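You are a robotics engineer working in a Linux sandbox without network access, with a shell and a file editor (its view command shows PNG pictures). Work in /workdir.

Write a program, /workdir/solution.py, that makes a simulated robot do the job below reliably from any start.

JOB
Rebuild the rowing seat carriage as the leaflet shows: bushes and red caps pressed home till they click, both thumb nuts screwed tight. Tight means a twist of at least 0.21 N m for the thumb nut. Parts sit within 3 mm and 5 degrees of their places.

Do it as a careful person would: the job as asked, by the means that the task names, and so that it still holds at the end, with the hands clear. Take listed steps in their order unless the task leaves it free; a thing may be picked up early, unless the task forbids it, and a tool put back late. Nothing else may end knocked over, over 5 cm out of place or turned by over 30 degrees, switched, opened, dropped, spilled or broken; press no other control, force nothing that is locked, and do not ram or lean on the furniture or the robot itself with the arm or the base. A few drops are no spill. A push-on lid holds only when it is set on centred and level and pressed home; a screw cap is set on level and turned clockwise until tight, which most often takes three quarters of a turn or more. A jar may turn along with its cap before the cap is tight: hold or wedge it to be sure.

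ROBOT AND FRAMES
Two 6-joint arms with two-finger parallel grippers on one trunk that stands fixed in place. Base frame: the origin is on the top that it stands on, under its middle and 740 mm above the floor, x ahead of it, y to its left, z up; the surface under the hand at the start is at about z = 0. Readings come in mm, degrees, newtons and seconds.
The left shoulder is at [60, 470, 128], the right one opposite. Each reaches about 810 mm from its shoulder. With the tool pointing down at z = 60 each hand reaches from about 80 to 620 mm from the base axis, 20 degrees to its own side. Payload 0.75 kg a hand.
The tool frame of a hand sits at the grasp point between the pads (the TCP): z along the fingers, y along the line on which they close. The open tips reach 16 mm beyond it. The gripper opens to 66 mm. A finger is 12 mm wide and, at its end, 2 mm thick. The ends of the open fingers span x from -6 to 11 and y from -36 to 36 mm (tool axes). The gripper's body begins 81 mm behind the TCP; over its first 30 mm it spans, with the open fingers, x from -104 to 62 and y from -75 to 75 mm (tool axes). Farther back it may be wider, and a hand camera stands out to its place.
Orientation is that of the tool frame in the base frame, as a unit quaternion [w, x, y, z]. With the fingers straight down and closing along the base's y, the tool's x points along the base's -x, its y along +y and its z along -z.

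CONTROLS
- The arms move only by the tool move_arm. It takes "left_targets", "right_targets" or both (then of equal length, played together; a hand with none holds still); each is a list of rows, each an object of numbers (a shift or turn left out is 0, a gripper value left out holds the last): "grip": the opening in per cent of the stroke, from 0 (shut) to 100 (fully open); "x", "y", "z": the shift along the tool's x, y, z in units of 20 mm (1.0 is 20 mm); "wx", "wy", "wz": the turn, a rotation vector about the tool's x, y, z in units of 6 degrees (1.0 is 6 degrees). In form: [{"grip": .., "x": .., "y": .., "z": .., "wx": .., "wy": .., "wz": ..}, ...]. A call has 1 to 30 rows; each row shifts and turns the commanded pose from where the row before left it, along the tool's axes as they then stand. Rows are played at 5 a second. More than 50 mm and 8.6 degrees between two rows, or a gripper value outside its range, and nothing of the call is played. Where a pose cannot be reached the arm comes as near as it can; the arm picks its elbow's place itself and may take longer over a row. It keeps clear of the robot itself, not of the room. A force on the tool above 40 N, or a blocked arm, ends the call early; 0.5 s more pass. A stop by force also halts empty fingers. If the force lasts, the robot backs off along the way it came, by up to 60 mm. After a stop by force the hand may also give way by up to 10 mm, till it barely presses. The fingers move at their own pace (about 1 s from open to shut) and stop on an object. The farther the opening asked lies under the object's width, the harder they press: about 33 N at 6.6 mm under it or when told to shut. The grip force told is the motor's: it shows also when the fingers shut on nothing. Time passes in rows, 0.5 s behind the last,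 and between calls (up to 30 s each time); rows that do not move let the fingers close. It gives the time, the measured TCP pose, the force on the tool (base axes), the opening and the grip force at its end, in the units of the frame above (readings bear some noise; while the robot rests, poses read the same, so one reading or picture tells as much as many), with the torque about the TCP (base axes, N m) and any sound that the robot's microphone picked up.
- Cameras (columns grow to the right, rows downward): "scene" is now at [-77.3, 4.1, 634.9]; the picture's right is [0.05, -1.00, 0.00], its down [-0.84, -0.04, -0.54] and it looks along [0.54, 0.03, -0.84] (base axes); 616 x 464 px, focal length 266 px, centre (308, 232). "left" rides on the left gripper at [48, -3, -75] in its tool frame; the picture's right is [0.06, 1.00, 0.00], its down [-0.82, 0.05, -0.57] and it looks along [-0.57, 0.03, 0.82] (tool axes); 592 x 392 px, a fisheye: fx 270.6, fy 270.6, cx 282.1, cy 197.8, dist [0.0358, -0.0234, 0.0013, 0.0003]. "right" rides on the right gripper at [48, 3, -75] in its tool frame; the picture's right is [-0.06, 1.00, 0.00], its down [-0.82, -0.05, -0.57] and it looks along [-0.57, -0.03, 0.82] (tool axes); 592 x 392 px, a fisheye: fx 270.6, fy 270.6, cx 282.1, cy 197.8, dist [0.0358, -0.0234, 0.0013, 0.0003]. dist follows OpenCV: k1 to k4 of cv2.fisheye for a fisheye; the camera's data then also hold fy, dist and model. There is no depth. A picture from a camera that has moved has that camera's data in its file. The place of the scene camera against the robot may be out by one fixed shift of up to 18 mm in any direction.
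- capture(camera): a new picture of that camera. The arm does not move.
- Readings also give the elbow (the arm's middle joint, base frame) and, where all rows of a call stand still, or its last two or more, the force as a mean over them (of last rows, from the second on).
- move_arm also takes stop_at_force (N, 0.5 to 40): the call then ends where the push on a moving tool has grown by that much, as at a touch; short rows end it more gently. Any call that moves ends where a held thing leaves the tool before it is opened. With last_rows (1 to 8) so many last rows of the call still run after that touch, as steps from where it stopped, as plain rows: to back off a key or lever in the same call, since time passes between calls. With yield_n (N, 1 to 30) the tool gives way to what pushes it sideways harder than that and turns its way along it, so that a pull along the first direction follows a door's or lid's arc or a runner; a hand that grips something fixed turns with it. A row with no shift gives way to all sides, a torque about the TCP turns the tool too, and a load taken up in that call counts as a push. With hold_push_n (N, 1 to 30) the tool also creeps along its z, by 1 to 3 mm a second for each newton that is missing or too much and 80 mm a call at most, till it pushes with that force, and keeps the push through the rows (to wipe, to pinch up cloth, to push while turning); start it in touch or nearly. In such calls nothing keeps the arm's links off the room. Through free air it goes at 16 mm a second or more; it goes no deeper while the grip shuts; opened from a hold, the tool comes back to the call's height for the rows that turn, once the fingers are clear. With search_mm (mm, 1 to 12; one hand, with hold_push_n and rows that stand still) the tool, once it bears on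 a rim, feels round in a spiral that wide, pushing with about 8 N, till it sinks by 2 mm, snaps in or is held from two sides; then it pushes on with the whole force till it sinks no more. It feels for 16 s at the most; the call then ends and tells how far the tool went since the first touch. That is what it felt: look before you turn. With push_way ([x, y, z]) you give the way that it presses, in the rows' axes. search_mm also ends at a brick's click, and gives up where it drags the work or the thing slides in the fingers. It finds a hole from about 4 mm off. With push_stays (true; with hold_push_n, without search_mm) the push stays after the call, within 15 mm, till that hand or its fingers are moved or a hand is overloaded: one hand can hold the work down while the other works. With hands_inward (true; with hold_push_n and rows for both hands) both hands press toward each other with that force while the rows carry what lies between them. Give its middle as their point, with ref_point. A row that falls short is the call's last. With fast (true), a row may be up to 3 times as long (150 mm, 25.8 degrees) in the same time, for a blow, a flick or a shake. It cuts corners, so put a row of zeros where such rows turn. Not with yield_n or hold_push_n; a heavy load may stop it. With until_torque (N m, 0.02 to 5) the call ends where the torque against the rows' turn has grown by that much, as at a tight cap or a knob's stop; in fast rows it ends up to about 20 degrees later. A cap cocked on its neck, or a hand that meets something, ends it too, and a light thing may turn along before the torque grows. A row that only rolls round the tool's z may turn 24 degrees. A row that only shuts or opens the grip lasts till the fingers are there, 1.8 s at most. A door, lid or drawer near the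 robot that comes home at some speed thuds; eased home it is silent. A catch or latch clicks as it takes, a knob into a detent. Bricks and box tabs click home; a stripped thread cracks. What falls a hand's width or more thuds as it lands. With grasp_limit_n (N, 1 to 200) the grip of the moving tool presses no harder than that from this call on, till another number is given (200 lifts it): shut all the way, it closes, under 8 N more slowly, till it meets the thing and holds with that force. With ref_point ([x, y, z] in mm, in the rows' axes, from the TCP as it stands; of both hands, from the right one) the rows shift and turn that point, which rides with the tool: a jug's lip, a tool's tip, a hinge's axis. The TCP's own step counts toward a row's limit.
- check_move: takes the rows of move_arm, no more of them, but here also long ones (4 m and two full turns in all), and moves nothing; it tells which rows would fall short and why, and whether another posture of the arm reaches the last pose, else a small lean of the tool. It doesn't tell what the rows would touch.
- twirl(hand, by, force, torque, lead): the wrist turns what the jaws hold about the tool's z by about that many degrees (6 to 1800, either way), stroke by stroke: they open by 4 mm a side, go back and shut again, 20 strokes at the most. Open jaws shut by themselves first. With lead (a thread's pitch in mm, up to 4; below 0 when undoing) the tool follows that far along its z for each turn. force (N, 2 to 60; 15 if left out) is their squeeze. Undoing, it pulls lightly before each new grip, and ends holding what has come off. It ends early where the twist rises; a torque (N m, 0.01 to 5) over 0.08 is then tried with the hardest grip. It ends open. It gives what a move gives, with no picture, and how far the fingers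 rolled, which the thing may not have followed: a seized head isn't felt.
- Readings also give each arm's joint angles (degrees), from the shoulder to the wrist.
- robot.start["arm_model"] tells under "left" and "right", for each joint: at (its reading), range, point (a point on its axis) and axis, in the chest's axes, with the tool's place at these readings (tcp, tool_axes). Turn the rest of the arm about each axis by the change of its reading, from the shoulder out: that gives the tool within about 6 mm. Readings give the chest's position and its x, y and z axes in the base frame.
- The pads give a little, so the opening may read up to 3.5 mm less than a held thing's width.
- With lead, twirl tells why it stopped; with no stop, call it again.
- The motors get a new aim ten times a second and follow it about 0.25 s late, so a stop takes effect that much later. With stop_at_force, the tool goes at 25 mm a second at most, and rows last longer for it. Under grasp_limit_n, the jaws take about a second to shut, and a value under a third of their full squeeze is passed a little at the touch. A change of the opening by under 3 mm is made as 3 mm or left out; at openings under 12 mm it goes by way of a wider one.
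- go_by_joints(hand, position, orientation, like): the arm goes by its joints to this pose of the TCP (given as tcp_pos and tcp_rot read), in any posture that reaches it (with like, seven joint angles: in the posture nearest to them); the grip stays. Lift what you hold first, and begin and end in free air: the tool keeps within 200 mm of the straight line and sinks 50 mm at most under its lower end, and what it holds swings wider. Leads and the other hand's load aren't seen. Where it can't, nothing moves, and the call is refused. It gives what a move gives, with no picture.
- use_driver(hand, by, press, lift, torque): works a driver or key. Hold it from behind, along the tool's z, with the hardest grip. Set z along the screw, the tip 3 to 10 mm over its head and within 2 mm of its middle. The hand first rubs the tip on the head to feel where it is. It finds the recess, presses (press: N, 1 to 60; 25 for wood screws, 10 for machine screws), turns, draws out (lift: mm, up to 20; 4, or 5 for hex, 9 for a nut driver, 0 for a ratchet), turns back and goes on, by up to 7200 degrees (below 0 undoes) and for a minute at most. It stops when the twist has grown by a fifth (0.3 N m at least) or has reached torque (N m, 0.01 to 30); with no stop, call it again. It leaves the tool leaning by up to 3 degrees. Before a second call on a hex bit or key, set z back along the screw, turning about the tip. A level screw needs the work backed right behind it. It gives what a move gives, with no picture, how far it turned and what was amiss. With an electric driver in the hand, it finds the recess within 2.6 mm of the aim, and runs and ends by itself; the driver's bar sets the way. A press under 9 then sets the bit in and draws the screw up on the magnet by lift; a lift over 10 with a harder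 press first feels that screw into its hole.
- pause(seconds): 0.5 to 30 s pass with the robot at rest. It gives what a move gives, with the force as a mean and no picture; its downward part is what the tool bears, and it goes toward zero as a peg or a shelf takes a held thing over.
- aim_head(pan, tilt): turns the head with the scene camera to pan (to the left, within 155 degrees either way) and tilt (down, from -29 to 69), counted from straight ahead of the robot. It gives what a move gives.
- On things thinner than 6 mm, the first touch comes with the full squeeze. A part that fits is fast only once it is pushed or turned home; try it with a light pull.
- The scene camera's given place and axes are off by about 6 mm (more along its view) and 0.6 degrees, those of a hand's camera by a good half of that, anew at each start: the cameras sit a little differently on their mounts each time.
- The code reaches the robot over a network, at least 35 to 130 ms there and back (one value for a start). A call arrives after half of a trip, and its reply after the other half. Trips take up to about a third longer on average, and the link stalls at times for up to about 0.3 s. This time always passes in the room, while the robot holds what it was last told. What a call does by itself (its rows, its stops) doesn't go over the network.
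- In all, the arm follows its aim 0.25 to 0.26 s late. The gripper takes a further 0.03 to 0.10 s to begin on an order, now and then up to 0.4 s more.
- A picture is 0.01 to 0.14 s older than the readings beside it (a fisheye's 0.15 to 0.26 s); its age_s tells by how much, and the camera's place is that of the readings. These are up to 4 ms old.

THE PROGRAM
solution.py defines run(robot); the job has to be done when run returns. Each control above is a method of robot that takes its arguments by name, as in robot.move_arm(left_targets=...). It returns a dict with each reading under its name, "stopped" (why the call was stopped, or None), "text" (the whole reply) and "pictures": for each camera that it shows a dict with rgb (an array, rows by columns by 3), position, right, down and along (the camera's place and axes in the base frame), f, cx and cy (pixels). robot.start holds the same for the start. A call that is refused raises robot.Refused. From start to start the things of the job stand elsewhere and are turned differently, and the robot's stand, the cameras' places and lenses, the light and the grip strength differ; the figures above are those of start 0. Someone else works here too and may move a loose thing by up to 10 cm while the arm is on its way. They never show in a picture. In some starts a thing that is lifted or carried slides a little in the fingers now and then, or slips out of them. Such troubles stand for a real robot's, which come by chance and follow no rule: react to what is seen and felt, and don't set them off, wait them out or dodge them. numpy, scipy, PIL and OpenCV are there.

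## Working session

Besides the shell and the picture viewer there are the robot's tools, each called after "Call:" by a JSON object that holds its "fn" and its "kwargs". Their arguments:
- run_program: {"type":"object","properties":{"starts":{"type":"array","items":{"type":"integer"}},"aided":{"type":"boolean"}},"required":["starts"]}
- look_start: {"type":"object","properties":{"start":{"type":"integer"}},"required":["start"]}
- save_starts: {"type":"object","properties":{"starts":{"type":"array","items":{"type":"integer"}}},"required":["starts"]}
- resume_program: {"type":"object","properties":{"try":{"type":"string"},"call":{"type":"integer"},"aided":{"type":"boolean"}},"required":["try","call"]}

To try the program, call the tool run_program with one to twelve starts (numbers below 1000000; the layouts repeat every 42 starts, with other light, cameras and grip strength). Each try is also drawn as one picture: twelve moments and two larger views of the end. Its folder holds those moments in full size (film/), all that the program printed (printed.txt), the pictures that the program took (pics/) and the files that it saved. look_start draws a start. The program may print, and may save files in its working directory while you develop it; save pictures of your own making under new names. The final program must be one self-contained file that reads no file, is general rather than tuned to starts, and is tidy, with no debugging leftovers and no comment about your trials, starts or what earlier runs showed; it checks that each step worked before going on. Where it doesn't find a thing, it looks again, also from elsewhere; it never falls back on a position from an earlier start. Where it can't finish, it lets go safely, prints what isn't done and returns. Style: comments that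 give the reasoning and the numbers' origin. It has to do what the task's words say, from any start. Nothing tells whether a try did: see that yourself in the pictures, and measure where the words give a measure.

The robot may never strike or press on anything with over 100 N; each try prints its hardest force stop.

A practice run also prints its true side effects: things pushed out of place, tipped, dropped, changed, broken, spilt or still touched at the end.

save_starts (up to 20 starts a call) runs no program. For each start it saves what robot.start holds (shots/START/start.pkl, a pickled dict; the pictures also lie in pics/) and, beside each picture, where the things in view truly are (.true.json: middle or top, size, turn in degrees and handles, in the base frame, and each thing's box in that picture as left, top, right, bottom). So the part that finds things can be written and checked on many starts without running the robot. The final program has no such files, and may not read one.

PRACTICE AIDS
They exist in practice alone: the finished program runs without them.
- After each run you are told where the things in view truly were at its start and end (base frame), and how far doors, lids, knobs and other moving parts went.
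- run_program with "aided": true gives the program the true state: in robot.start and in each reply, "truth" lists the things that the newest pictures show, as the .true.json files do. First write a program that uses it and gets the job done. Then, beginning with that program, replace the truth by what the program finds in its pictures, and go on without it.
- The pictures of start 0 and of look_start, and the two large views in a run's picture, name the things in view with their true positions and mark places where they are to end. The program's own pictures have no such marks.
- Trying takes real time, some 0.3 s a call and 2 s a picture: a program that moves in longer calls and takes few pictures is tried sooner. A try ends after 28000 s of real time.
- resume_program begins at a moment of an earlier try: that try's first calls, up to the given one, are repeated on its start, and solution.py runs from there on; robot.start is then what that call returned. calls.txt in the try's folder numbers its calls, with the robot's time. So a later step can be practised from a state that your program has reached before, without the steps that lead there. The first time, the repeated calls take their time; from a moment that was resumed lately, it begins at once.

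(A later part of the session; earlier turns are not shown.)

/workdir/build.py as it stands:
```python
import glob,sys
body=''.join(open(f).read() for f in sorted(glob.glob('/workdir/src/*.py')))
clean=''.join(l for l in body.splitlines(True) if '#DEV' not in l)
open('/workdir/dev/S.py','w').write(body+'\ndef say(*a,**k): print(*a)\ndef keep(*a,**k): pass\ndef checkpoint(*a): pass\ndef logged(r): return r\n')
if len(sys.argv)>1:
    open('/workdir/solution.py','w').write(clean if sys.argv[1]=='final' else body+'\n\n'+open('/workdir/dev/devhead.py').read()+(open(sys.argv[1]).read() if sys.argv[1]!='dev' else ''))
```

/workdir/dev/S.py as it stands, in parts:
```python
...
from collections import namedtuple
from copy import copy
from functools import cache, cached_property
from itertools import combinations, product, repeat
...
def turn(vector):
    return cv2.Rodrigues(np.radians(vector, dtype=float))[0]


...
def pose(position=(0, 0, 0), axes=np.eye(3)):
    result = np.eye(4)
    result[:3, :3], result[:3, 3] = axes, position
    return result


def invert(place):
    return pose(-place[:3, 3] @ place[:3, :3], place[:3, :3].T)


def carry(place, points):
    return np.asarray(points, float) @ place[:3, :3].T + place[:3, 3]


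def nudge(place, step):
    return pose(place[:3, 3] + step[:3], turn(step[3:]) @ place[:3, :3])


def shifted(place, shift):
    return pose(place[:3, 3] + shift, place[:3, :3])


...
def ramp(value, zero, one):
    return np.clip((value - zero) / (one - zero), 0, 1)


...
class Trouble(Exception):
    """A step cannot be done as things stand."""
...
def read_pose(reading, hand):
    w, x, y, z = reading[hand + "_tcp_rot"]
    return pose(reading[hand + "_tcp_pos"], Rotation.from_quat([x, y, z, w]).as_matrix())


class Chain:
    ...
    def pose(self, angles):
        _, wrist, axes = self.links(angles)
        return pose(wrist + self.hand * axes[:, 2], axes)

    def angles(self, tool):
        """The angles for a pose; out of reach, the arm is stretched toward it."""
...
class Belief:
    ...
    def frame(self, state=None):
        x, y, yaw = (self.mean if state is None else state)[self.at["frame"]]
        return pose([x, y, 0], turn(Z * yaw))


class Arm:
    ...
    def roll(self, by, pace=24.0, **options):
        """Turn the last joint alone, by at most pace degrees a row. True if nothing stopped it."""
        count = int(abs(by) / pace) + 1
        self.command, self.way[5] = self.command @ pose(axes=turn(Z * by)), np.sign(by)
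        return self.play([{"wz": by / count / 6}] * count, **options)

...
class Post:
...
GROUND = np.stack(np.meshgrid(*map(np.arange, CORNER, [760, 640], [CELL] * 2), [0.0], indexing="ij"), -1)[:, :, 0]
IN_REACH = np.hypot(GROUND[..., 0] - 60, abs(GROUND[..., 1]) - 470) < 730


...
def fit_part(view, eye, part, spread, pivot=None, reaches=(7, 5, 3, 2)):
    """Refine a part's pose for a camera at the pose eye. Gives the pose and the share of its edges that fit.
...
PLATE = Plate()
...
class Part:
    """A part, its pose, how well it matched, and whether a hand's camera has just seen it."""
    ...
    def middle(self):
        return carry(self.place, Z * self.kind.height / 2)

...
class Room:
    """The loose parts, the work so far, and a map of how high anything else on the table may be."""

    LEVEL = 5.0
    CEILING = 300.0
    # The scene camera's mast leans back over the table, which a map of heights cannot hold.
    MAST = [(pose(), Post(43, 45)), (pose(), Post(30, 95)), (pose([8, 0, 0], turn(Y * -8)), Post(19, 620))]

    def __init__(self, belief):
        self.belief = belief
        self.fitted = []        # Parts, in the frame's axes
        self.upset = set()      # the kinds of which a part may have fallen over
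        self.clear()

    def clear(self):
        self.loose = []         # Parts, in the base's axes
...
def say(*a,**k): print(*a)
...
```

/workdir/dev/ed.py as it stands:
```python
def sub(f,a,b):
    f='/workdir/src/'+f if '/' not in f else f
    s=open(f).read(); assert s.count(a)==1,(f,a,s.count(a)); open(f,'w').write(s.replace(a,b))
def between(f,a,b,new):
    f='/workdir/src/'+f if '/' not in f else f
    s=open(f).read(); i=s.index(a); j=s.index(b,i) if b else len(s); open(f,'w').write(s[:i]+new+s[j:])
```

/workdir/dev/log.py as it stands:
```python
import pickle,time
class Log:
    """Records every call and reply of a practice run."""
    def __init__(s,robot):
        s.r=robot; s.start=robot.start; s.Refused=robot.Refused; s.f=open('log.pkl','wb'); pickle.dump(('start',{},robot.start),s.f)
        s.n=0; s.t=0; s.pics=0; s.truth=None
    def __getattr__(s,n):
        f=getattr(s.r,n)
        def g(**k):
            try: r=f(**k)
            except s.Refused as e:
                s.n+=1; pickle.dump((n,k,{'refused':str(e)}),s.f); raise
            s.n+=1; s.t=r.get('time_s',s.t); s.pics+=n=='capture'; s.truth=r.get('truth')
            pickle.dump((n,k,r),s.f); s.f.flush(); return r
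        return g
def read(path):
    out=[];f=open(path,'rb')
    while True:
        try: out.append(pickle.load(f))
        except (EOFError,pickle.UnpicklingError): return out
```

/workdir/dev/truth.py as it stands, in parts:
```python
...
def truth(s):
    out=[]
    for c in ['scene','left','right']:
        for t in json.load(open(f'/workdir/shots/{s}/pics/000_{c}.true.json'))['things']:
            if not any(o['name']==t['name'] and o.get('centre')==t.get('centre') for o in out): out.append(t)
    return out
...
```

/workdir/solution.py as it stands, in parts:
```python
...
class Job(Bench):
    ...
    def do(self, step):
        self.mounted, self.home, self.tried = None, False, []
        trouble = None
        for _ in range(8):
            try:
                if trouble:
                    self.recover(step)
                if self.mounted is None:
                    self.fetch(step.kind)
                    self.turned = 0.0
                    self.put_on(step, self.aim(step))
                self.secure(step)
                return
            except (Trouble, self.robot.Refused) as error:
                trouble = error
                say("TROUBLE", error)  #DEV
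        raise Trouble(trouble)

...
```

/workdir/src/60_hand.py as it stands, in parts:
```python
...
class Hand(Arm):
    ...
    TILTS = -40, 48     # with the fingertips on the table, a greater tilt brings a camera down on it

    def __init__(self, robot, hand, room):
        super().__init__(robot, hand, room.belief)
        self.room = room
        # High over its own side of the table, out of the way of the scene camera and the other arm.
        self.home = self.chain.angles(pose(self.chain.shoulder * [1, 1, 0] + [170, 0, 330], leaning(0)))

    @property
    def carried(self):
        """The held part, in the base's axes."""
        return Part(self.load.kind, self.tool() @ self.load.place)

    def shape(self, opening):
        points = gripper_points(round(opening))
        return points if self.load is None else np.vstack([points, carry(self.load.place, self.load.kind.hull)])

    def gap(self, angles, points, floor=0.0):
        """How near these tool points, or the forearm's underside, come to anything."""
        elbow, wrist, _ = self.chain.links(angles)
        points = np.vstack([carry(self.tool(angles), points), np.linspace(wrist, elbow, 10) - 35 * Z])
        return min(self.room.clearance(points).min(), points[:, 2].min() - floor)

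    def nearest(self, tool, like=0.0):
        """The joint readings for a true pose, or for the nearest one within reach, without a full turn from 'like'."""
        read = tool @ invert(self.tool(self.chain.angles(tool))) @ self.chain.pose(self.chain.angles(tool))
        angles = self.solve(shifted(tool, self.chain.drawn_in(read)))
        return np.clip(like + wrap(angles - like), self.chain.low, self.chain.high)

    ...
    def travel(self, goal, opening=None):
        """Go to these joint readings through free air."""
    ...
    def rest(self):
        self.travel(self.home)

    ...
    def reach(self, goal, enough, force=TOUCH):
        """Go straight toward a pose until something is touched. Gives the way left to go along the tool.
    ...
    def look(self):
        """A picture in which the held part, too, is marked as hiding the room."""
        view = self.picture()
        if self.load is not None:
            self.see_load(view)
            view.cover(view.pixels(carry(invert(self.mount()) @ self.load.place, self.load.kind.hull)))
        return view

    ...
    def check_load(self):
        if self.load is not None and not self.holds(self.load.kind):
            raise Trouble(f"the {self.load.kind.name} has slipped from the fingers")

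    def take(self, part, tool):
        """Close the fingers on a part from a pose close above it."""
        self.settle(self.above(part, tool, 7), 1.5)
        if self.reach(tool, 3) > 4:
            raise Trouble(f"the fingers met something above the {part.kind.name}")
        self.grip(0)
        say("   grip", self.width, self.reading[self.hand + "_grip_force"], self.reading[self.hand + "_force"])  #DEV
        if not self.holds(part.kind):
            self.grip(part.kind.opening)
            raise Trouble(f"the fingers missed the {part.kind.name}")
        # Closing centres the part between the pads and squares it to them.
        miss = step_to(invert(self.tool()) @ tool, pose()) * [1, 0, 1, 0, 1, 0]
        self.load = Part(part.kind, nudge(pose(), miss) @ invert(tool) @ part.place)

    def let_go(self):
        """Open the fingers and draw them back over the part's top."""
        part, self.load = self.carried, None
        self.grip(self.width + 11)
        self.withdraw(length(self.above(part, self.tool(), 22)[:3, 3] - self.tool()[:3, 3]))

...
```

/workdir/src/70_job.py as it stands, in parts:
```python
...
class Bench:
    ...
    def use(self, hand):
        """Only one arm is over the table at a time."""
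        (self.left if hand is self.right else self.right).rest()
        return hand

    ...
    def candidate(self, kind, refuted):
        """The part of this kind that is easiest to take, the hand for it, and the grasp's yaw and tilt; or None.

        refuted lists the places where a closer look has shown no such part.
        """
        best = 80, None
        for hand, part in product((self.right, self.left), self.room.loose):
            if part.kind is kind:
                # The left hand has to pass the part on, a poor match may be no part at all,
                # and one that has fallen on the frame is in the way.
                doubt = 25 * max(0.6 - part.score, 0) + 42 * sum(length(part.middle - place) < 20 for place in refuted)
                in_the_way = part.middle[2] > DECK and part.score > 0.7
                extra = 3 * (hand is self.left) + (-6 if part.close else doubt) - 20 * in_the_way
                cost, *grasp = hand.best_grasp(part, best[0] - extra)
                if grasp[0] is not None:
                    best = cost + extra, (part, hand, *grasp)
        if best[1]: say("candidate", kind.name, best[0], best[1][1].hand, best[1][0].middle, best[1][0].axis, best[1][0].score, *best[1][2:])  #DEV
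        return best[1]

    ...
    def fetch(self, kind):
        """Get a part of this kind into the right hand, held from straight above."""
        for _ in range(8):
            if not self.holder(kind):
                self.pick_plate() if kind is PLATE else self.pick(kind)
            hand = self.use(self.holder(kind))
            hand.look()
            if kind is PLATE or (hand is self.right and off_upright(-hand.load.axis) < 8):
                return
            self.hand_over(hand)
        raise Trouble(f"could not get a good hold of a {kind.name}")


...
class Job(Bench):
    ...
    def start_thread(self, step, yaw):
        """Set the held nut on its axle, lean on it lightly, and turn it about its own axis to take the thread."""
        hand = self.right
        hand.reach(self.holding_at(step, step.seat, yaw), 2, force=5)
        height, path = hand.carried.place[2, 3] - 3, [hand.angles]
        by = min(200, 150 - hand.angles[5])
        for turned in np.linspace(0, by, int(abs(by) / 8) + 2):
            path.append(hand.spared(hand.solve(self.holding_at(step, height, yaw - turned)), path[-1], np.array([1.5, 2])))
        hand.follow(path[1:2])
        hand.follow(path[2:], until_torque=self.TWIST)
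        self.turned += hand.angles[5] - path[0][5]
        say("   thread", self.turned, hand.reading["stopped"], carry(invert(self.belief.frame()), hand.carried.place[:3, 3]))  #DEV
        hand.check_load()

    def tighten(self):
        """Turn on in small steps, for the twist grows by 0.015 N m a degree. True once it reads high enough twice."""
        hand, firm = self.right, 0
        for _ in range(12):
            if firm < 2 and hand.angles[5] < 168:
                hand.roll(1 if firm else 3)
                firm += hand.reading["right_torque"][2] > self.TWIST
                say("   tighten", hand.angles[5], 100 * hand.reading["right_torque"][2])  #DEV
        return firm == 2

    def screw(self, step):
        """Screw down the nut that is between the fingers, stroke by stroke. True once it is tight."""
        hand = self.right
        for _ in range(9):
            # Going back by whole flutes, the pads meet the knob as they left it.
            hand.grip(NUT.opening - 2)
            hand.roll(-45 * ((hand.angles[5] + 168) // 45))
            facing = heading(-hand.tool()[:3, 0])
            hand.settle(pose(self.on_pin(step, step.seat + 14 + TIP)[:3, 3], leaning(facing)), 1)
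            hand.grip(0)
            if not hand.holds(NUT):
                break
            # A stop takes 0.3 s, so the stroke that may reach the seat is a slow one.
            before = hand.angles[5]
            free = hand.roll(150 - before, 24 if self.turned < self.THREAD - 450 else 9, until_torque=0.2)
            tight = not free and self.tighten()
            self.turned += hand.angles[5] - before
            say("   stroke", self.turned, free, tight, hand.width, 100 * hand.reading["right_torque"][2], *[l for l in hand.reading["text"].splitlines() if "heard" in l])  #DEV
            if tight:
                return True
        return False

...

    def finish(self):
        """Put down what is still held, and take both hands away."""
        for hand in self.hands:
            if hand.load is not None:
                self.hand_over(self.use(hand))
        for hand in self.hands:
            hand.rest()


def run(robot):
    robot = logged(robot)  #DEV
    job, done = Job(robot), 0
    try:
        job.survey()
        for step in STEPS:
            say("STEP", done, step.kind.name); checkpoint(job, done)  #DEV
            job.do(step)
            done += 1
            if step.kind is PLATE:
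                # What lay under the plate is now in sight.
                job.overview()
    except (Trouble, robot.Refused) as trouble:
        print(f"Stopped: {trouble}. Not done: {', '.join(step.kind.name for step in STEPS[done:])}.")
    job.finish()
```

```bash
cd /workdir; cut -c1-420 runs/019_start16/notes.txt
```

```text
[2 p0 t2] dict_keys(['stopped', 'text', 'right hand would fall short', 'truth', 'pictures']) {'stopped': None, 'text': "right hand would fall short: row 1 (row 1: the arm would meet the robot's body; short by 7.0 mm and 0.0 degrees; no clear posture reaches the last pose from here; it does with the tool turned by [13.0, 8.0, 0.0] degrees about the base axes)", 'right hand would fall short': "row 1 (row 1: the arm wou
[3 p0 t2] [43, -80, 27] 168 0 right hand would fall short: row 1 (row 1: the arm would meet the robot's body; short by 6.0 mm and 2.0 degrees; no clear posture reaches the last pose from here; it does with the tool turned by [15.0, -3.0, 0.0] degrees about the base axes)
[4 p0 t2] [43, -80, 27] -57 0 every row is in reach
[5 p0 t2] [43, -80, 47] -12 0 every row is in reach
[6 p0 t2] [300, -80, 27] 0 0 every row is in reach
[7 p0 t2] [300, -80, 27] 170 0 every row is in reach
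[8 p0 t2] [40, -147, 15] 300 -40 every row is in reach
[9 p0 t2] [900, 0, 30] 0 0 right hand would fall short: row 1 (row 1: the arm is stretched; short by 443.0 mm and 0.0 degrees; no clear posture reaches the last pose from here)
[10 p0 t2] [100, 0, 27] 90 0 right hand would fall short: row 1 (row 1: the arm would meet the robot's body; short by 9.0 mm and 1.0 degrees; no clear posture reaches the last pose from here; it does with the tool turned by [-11.0, 11.0, 0.0] degrees about the base axes)
[11 p0 t2] [100, 0, 27] 0 0 every row is in reach
[12 p0 t2] [100, 0, 27] 180 0 right hand would fall short: row 1 (row 1: joint 6 at its end (1 is at the shoulder); short by 241.0 mm and 76.0 degrees; no clear posture reaches the last pose from here; it does with the tool turned by [-11.0, 11.0, 0.0] degrees about the base axes)
[19 p0 t2] -90 0 110 13.93 every row is in reach
[25 p0 t2] -90 45 100 14.90 every row is in reach
[35 p0 t2] -90 90 140 18.02 every row is in reach
[41 p0 t2] -90 135 100 6.18 every row is in reach
[42 p0 t2] -90 180 50 -27.58 right hand would fall short: row 1 (row 1: joint 6 at its end (1 is at the shoulder); short by 262.0
[43 p0 t2] -90 225 50 -19.82 right hand would fall short: row 1 (row 1: joint 6 at its end (1 is at the shoulder); short by 192.0
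[44 p0 t2] -90 270 50 -5.96 right hand would fall short: row 1 (row 1: joint 6 at its end (1 is at the shoulder); short by 59.0 
[50 p0 t2] -90 315 100 14.38 every row is in reach
[56 p0 t2] -45 0 100 14.38 every row is in reach
[63 p0 t2] -45 45 110 13.93 every row is in reach
[68 p0 t2] -45 90 90 6.86 every row is in reach
[77 p0 t2] -45 135 130 13.54 every row is in reach
[78 p0 t2] -45 180 50 -18.88 right hand would fall short: row 1 (row 1: joint 6 at its end (1 is at the shoulder); short by 252.0
[79 p0 t2] -45 225 50 -27.58 right hand would fall short: row 1 (row 1: joint 6 at its end (1 is at the shoulder); short by 178.0
[80 p0 t2] -45 270 50 -19.82 right hand would fall short: row 1 (row 1: joint 6 at its end (1 is at the shoulder); short by 36.0 
[85 p0 t2] -45 315 90 1.76 every row is in reach
[89 p0 t2] 0 0 80 -0.00 every row is in reach
[95 p0 t2] 0 45 100 14.38 every row is in reach
[102 p0 t2] 0 90 110 13.93 every row is in reach
[108 p0 t2] 0 135 100 14.90 every row is in reach
[109 p0 t2] 0 180 50 -15.31 right hand would fall short: row 1 (row 1: joint 6 at its end (1 is at the shoulder); short by 261.0
[110 p0 t2] 0 225 50 -18.88 right hand would fall short: row 1 (row 1: joint 6 at its end (1 is at the shoulder); short by 182.0
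[117 p0 t2] 0 270 110 13.93 every row is in reach
[123 p0 t2] 0 315 100 14.38 every row is in reach
```

```bash
cd /workdir; cat dev/truth.py | head -20; python3 - <<'EOF'
import json,glob,numpy as np
P=[]
for s in range(44):
    seen={}
    for f in glob.glob(f'/workdir/shots/{s}/pics/*scene*.true.json')+glob.glob(f'/workdir/shots/{s}/*scene*.true.json'):
        d=json.load(open(f))
        if s==0: print(f, str(d)[:600])
        for t in (d if isinstance(d,list) else d.get('things',[])):
            P.append((s,t.get('name'),*t.get('middle',t.get('top',[0,0,0]))))
import collections
names=collections.Counter(p[1] for p in P); print(names)
A=np.array([p[2:] for p in P if p[1]!='carriage frame'],float)
d=np.hypot(A[:,0]-60,abs(A[:,1])-470); print(np.sort(d)[:10], np.sort(d)[-10:])
print(np.sort(np.hypot(A[:,0],A[:,1]))[:10]); print(A.min(0),A.max(0))
EOF
```

```text
import json,pickle,numpy as np
def truth(s):
    out=[]
    for c in ['scene','left','right']:
        for t in json.load(open(f'/workdir/shots/{s}/pics/000_{c}.true.json'))['things']:
            if not any(o['name']==t['name'] and o.get('centre')==t.get('centre') for o in out): out.append(t)
    return out
def start(s): return pickle.load(open(f'/workdir/shots/{s}/start.pkl','rb'))
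if __name__=='__main__':
    import collections
    for s in range(44):
        T=truth(s); d=start(s)
        f=[t for t in T if t['name']=='carriage frame']; p=[t for t in T if t['name']=='side plate']
        print(s,len(T),'F',[(t['centre'],t['yaw'],t['size']) for t in f],'P',[(t['centre'],t['yaw'],t['tilt'],t['foot_top_z']) for t in p], d['left_tcp_pos'],d['right_tcp_pos'])
    print(collections.Counter((t['name'],tuple(t['size']),t['tilt'],tuple(t['foot_top_z'])) for s in range(44) for t in truth(s) if t['name']!='side plate'))
/workdir/shots/0/pics/000_scene.true.json {'time_s': 0.0, 'things': [{'name': 'side plate', 'centre': [385.0, -385.0, 26.0], 'size': [190.0, 118.0, 22.0], 'yaw': -174.0, 'tilt': 13, 'foot_top_z': [0.0, 53.0], 'box': [424, 189, 488, 249]}, {'name': 'spacer ring', 'centre': [251.0, 77.0, 4.0], 'size': [22.0, 22.0, 8.0], 'yaw': 8.0, 'tilt': 0, 'foot_top_z': [0.0, 8.0], 'box': [280, 249, 289, 258]}, {'name': 'seat roller', 'centre': [418.0, 88.0, 25.0], 'size': [46.0, 46.0, 50.0], 'yaw': 82.0, 'tilt': 0, 'foot_top_z': [0.0, 50.0], 'box': [277, 187, 295, 211]}, {'name': 'guide roller', 'centre': [205.0, 165.0, 11.0], 'size': [31.0, 31.0, 2
Counter({'seat roller': 88, 'guide roller': 88, 'spacer sleeve': 88, 'bronze bush': 88, 'thumb nut': 88, 'push cap': 88, 'spacer ring': 87, 'side plate': 44, 'carriage frame': 40, 'blue plate': 4, 'yellow plate': 1})
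[473.81430962 473.81430962 473.81430962 473.81430962 473.81430962
 473.81430962 473.81430962 473.81430962 473.81430962 473.81430962] [473.81430962 473.81430962 473.81430962 473.81430962 473.81430962
 473.81430962 473.81430962 473.81430962 473.81430962 473.81430962]
[0. 0. 0. 0. 0. 0. 0. 0. 0. 0.]
[0. 0. 0.] [0. 0. 0.]
```

View /workdir/runs/018_start6/film.png

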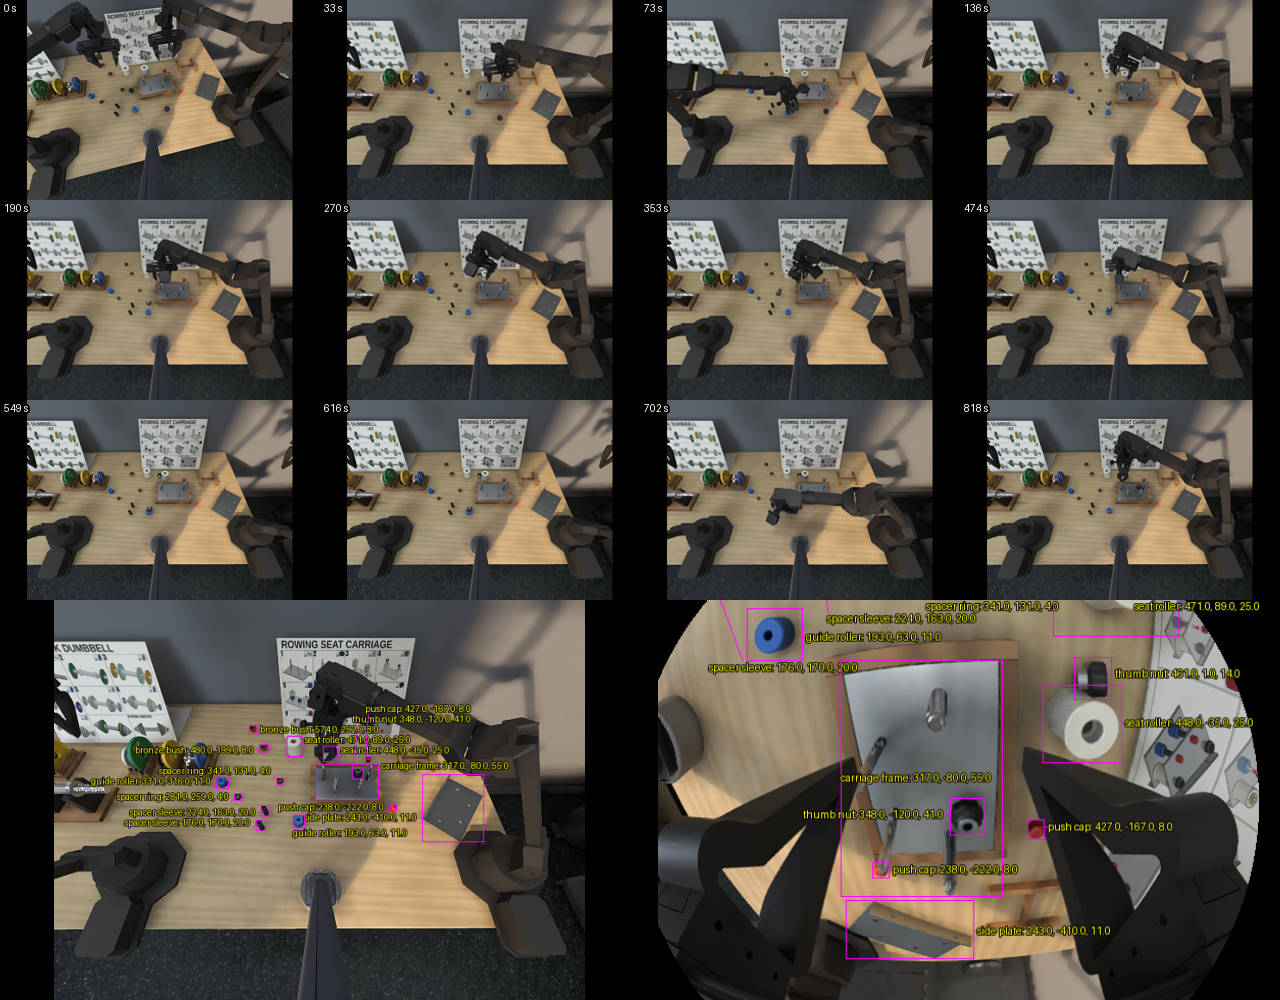

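```bash
cd /workdir; grep -E "other end|near|load|thread|TROUBLE|grip|hand over" runs/018_start6/notes.txt | cut -c1-160 | sed -n 1,75p; python3 - <<'EOF'
import sys; sys.path.insert(0,'/workdir/dev')
from truth import truth
import numpy as np
A=np.array([t['centre'] for s in range(44) for t in truth(s) if t['name'] not in('carriage frame','blue plate','yellow plate','side plate')])
d=np.hypot(A[:,0]-60,abs(A[:,1])-470); print(np.sort(d)[:10].round(), np.sort(d)[-10:].round())
print(np.sort(np.hypot(A[:,0],A[:,1]))[:10].round()); print(A.min(0),A.max(0))
EOF
```

```text
[22 p9 t51]    near 0.00 [ 0.  0. -0.  0.  0.  0.]
[27 p11 t62]    near 0.93 [-0.  -0.   0.5  0.  -0.1  3.4]
[30 p11 t67]    grip 28.30 31.00 [-0.3, 1.5, 0.0]
[32 p12 t68]    load thumb nut 1.00 [-0.4 -0.  27.7] [  1.2  -0.1 -57.3] 28.30
[32 p12 t68] hand over 0.07 (array([200.,  60.,   0.]), 300)
[34 p13 t70]    load thumb nut 1.00 [-0.7 -0.  28.1] [  1.2  -0.1 -57.3] 28.30
[44 p15 t88]    near 0.86 [ 0.6  0.7 -0.7  0.   0.  18.6]
[49 p15 t96]    grip 28.30 31.00 [-0.1, 0.0, 4.6]
[51 p16 t97]    load thumb nut 0.97 [ 1.4 -0.  26.3] [  1.5  -0.1 -57.3] 28.30
[53 p17 t103]    load thumb nut 0.93 [ 1.9  0.  25.6] [  1.5  -0.  -57.3] 28.30
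[59 p17 t116]    thread 199.39 None [  7.7  74.1 102.1]
[74 p20 t142] TROUBLE the thumb nut is not on its pin
[80 p23 t156]    other end 0.62 0.26 -0.50
[80 p23 t156]    near 0.62 [ 1.4  1.1 -0.6 -0.  -0.  11.3]
[84 p23 t162]    grip 30.40 30.80 [-2.1, -1.2, 0.7]
[86 p24 t164]    load thumb nut 0.57 [-0.8 -0.  27.8] [  1.6   0.  -57.3] 30.40
[88 p25 t170]    load thumb nut 0.53 [-0.7  0.1 27.4] [  1.9  -0.  -57.3] 30.40
[96 p25 t187]    thread 198.95 None [ 12.2  71.7 101.3]
[109 p28 t210] TROUBLE the thumb nut is not on its pin
[115 p31 t228]    other end 0.93 0.31 -0.50
[115 p31 t228]    near 0.93 [  3.2  -1.2  -4.5   0.1   0.  -33.2]
[118 p31 t234]    grip 28.30 31.40 [-0.7, -2.9, 0.2]
[120 p32 t236]    load thumb nut 0.70 [-2.2  0.1 31. ] [  0.8   0.  -57.3] 28.30
[122 p33 t241]    load thumb nut 0.70 [-2.5  0.1 32. ] [  0.4   0.  -57.3] 28.30
[130 p33 t257]    thread 199.26 None [ 15.1  72.4 100.9]
[143 p36 t279] TROUBLE the thumb nut is not on its pin
[149 p39 t296]    other end 1.00 0.40 0.50
[149 p39 t296]    near 1.00 [  0.1   0.2  -6.7  -0.   -0.  -10.7]
[152 p39 t301]    grip 28.30 30.80 [-1.7, 0.4, 2.1]
[154 p40 t303]    load thumb nut 0.65 [-2.3 -0.  30.2] [  1.3  -0.  -57.3] 28.30
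[154 p40 t303] hand over 0.10 (array([180., -20.,   0.]), 270)
[156 p41 t306]    load thumb nut 0.73 [-2.3 -0.  30.8] [  0.9  -0.  -57.3] 28.30
[164 p43 t325]    other end 0.87 0.41 -0.50
[164 p43 t325]    near 0.87 [ 0.7 -0.6 -6.2  0.  -0.  -0.5]
[167 p43 t330]    grip 28.30 31.00 [-0.3, -0.9, 4.2]
[169 p44 t331]    load thumb nut 0.71 [-0.1  0.  32.7] [  0.5  -0.  -57.3] 28.30
[171 p45 t335]    load thumb nut 0.70 [-0.3  0.  33.2] [  0.6  -0.  -57.3] 28.30
[177 p45 t348]    thread 162.28 None [11.8 71.2 92.6]
[190 p48 t372] TROUBLE the thumb nut is not on its pin
[196 p51 t389]    other end 0.87 0.33 0.50
[196 p51 t389]    near 0.87 [ 0.2  0.6 -6.5 -0.  -0.  10.9]
[199 p51 t395]    grip 28.30 31.00 [-0.8, 1.1, 9.7]
[201 p52 t396]    load thumb nut 0.67 [ 1.4  0.1 34.1] [  0.8  -0.2 -57.3] 28.30
[201 p52 t396] hand over 0.13 (array([200.,  60.,   0.]), 270)
[203 p53 t399]    load thumb nut 0.63 [ 0.9 -0.3 34.7] [  1.   -0.1 -57.3] 28.30
[214 p55 t426]    other end 0.40 0.32 0.00
[214 p55 t426]    near 0.40 [-2.9 -8.9 -0.4 -2.4 -1.1 15.1]
[225 p59 t459]    other end 0.40 0.39 0.00
[225 p59 t459]    near 0.40 [ 0.4  0.6  0.6 -7.5  7.  -0.1]
[235 p63 t492]    other end 0.24 0.62 0.00
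[235 p63 t492]    near 0.62 [ -19.9   22.9   -1.6    5.    -7.2 -165.7]
[237 p64 t496]    other end 0.29 0.12 0.00
[237 p64 t496]    near 0.29 [-6.2 -1.  -1.7  4.4  2.6 -0.2]
[239 p65 t499]    other end 0.63 0.32 0.00
[239 p65 t499]    near 0.63 [-0.3  0.4 -0.6 -1.8 -1.8  0. ]
[240 p65 t506] TROUBLE the arm is in its own way
[253 p69 t533]    other end 0.27 0.53 0.00
[253 p69 t533]    near 0.53 [ 13.   19.    1.6  -6.9  -9.7 166.7]
[255 p70 t536]    other end 0.63 0.27 0.00
[255 p70 t536]    near 0.63 [ 0.7  0.1 -1.6 -5.4  5.1 -1. ]
[256 p70 t541] TROUBLE the arm is in its own way
[271 p75 t571]    other end 0.36 0.50 0.00
[271 p75 t571]    near 0.50 [ 13.4  25.2  -3.3   8.9  14.2 164.1]
[273 p76 t575]    other end 0.34 0.56 0.00
[273 p76 t575]    near 0.56 [ -20.    26.1   -2.5    7.2  -10.5 -163.4]
[275 p77 t582]    other end 0.59 0.26 0.00
[275 p77 t582]    near 0.59 [-3.1 -1.5  1.1  3.7 -3.7  1.2]
[276 p77 t589] TROUBLE the arm is in its own way
[306 p88 t668]    other end 0.33 0.49 0.00
[306 p88 t668]    near 0.49 [ -22.3   11.3   -2.6   10.3   -5.  -174.5]
[310 p89 t682]    other end 0.44 0.36 0.00
[310 p89 t682]    near 0.44 [ -2.   14.6   2.6   0.5  -2.6 -10.4]
[314 p91 t691]    other end 0.64 0.37 -0.50
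[314 p91 t691]    near 0.64 [ 6.6  4.4  7.8 -0.   0.   4. ]
[318 p91 t697]    grip 28.30 31.50 [0.9, 0.6, 5.5]
[130. 134. 134. 138. 143. 146. 149. 149. 153. 155.] [606. 614. 615. 615. 615. 620. 623. 623. 632. 639.]
[ 88.  99. 102. 102. 104. 106. 111. 113. 119. 119.]
[  -8. -532.    4.] [636. 393.  25.]
```

```bash
cd /workdir; cat dev/ed.py; cat > /tmp/e1.py <<'EOF'
import sys; sys.path.insert(0,'/workdir/dev')
from ed import *
sub('10_base','from copy import copy\n','from contextlib import suppress\nfrom copy import copy\n')
sub('50_room','''    # The scene camera's mast leans back over the table, which a map of heights cannot hold.
    MAST = [(pose(), Post(43, 45)), (pose(), Post(30, 95)), (pose([8, 0, 0], turn(Y * -8)), Post(19, 620))]''',
'''    # The scene camera's mast leans back over the table, which a map of heights cannot hold.
    # Its radii include the 8 mm by which the robot keeps clear of itself.
    MAST = [(pose(), Post(51, 45)), (pose(), Post(38, 95)), (pose([8, 0, 0], turn(Y * -8)), Post(27, 620))]''')
sub('40_things','''IN_REACH = np.hypot(GROUND[..., 0] - 60, abs(GROUND[..., 1]) - 470) < 730
''','''FROM_SHOULDER = np.hypot(GROUND[..., 0] - 60, abs(GROUND[..., 1]) - 470)
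UNDER_ARMS = (FROM_SHOULDER < 112) | ((GROUND[..., 0] < 30) & (abs(GROUND[..., 1]) > 390))    # their feet and clamps
IN_REACH = (FROM_SHOULDER < 730) & ~UNDER_ARMS
''')
sub('30_arm','''    @property
    def focus(self):''','''    @property
    def twist(self):
        """The torque with which the tool turns its load clockwise."""
        return -read_pose(self.reading, self.hand)[:3, 2] @ self.reading[self.hand + "_torque"]

    @property
    def focus(self):''')
sub('60_hand','''        self.room = room
''','''        self.room = room
        self.origin = None      # the tool pose at which the held part was taken
''')
sub('60_hand','''        self.load = Part(part.kind, nudge(pose(), miss) @ invert(tool) @ part.place)
''','''        self.load, self.origin = Part(part.kind, nudge(pose(), miss) @ invert(tool) @ part.place), tool
''')
open('/workdir/src/60_hand.py','a').write('''
    def put_back(self):
        self.travel(self.nearest(shifted(self.origin, 50 * Z)))
        self.reach(shifted(self.origin, -5 * Z), 7, force=5)
        self.let_go()
''')
sub('70_job','doubt = 25 * max(0.6 - part.score, 0) + 42','doubt = 30 * ramp(part.score, 0.7, 0.4) + 42')
sub('70_job','''        say("   thread", self.turned, hand.reading["stopped"], carry(invert(self.belief.frame()), hand.carried.place[:3, 3]))  #DEV
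        hand.check_load()
''','''        say("   thread", self.turned, hand.reading["stopped"], carry(invert(self.belief.frame()), hand.carried.place[:3, 3]))  #DEV
        # A nut that has taken its thread stands on the axle's middle. Any other would fall when it is let go.
        view, lid = hand.look(), self.room.lid.place
        plate, share = fit_part(view, view.pose, Part(PLATE, self.belief.frame() @ lid), [3, 3, 3, 0.7, 0.7, 0.7])
        x, y, z = carry(lid @ invert(plate), hand.carried.place[:3, 3])
        say("   on axle", share, np.array([x - step.pin.x, y - step.pin.y, z]))  #DEV
        if self.turned < 250 and np.hypot(x - step.pin.x, y - step.pin.y) > (3 if share > 0.55 else 5.5):
            hand.roll(-self.turned - 5, 12)
            raise Trouble("the thumb nut has not taken its thread")
''')
between('70_job','    def tighten(self):','    def screw(self, step):','''    def tighten(self):
        """Turn on in small steps, as the wrist adds up to 0.3 N m a degree. True once the twist reads enough twice."""
        hand, firm = self.right, 0
        for _ in range(32):
            if firm < 2 and hand.angles[5] < 168:
                hand.roll(0 if firm else 0.8)
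                firm = firm + 1 if hand.twist > self.TWIST else 0
                say("   tighten", hand.angles[5], hand.twist)  #DEV
        return firm == 2

''')
sub('70_job','''        for _ in range(8):
            try:
                if trouble:''','''        for _ in range(10):
            try:
                if trouble:''')
between('70_job','    def finish(self):','def run(robot):','''    def finish(self):
        """Put back what is still held, and take both hands away."""
        for hand in self.hands:
            with suppress(Trouble, self.robot.Refused):
                if hand.load is not None:
                    self.use(hand).put_back()
        for hand in self.hands:
            with suppress(Trouble, self.robot.Refused):
                if self.room.field is not None:
                    hand.rest()


''')
EOF
python3 /tmp/e1.py; grep -n "def between" -A8 dev/ed.py; sed -n '/def start_thread/,/def screw/p' src/70_job.py
```

```text
def sub(f,a,b):
    f='/workdir/src/'+f if '/' not in f else f
    s=open(f).read(); assert s.count(a)==1,(f,a,s.count(a)); open(f,'w').write(s.replace(a,b))
def between(f,a,b,new):
    f='/workdir/src/'+f if '/' not in f else f
    s=open(f).read(); i=s.index(a); j=s.index(b,i) if b else len(s); open(f,'w').write(s[:i]+new+s[j:])
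4:def between(f,a,b,new):
5-    f='/workdir/src/'+f if '/' not in f else f
6-    s=open(f).read(); i=s.index(a); j=s.index(b,i) if b else len(s); open(f,'w').write(s[:i]+new+s[j:])
    def start_thread(self, step, yaw):
        """Set the held nut on its axle, lean on it lightly, and turn it about its own axis to take the thread."""
        hand = self.right
        hand.reach(self.holding_at(step, step.seat, yaw), 2, force=5)
        height, path = hand.carried.place[2, 3] - 3, [hand.angles]
        by = min(200, 150 - hand.angles[5])
        for turned in np.linspace(0, by, int(abs(by) / 8) + 2):
            path.append(hand.spared(hand.solve(self.holding_at(step, height, yaw - turned)), path[-1], np.array([1.5, 2])))
        hand.follow(path[1:2])
        hand.follow(path[2:], until_torque=self.TWIST)
        self.turned += hand.angles[5] - path[0][5]
        say("   thread", self.turned, hand.reading["stopped"], carry(invert(self.belief.frame()), hand.carried.place[:3, 3]))  #DEV
        hand.check_load()

    def tighten(self):
        """Turn on in small steps, for the twist grows by 0.015 N m a degree. True once it reads high enough twice."""
        hand, firm = self.right, 0
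        for _ in range(12):
            if firm < 2 and hand.angles[5] < 168:
                hand.roll(1 if firm else 3)
                firm += hand.reading["right_torque"][2] > self.TWIST
                say("   tighten", hand.angles[5], 100 * hand.reading["right_torque"][2])  #DEV
        return firm == 2

    def screw(self, step):Traceback (most recent call last):
  File "/tmp/e1.py", line 3, in <module>
    sub('10_base','from copy import copy\n','from contextlib import suppress\nfrom copy import copy\n')
    ~~~^^^^^^^^^^^^^^^^^^^^^^^^^^^^^^^^^^^^^^^^^^^^^^^^^^^^^^^^^^^^^^^^^^^^^^^^^^^^^^^^^^^^^^^^^^^^^^^^
  File "/workdir/dev/ed.py", line 3, in sub
    s=open(f).read(); assert s.count(a)==1,(f,a,s.count(a)); open(f,'w').write(s.replace(a,b))
      ~~~~^^^
FileNotFoundError: [Errno 2] No such file or directory: '/workdir/src/10_base'
```

```bash
cd /workdir; sed -i "s|f='/workdir/src/'+f if '/' not in f else f|f='/workdir/src/'+f.removesuffix('.py')+'.py' if '/' not in f else f|" dev/ed.py; python3 /tmp/e1.py && python3 - <<'EOF'
import sys; sys.path.insert(0,'/workdir/dev')
from ed import *
sub('70_job','self.mounted, self.home, self.tried = None, False, []','self.mounted, self.home, self.tried, self.turned = None, False, [], 0.0')
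EOF
python3 build.py dev; python3 -c "import ast;ast.parse(open('solution.py').read())"; cat > dev/sumr.py <<'EOF'
import sys,glob,re
for d in sorted(glob.glob(f'/workdir/runs/{sys.argv[1]}_start*'),key=lambda d:int(d.split('start')[-1])):
    L=open(d+'/notes.txt').read().splitlines()
    step='';out=[]
    for l in L:
        if 'STEP' in l: step=l.split('STEP')[1].strip()
        if 'TROUBLE' in l or 'Error' in l or 'refused' in l: out.append(f'   {step}: {l[:130]}')
    print(d.split('/')[-1],'last step',step,L[-1][:24], open(d+'/printed.txt').read().strip()[:150]); print(*out,sep='\n') if out else None
EOF
```

```text
(no output)
```

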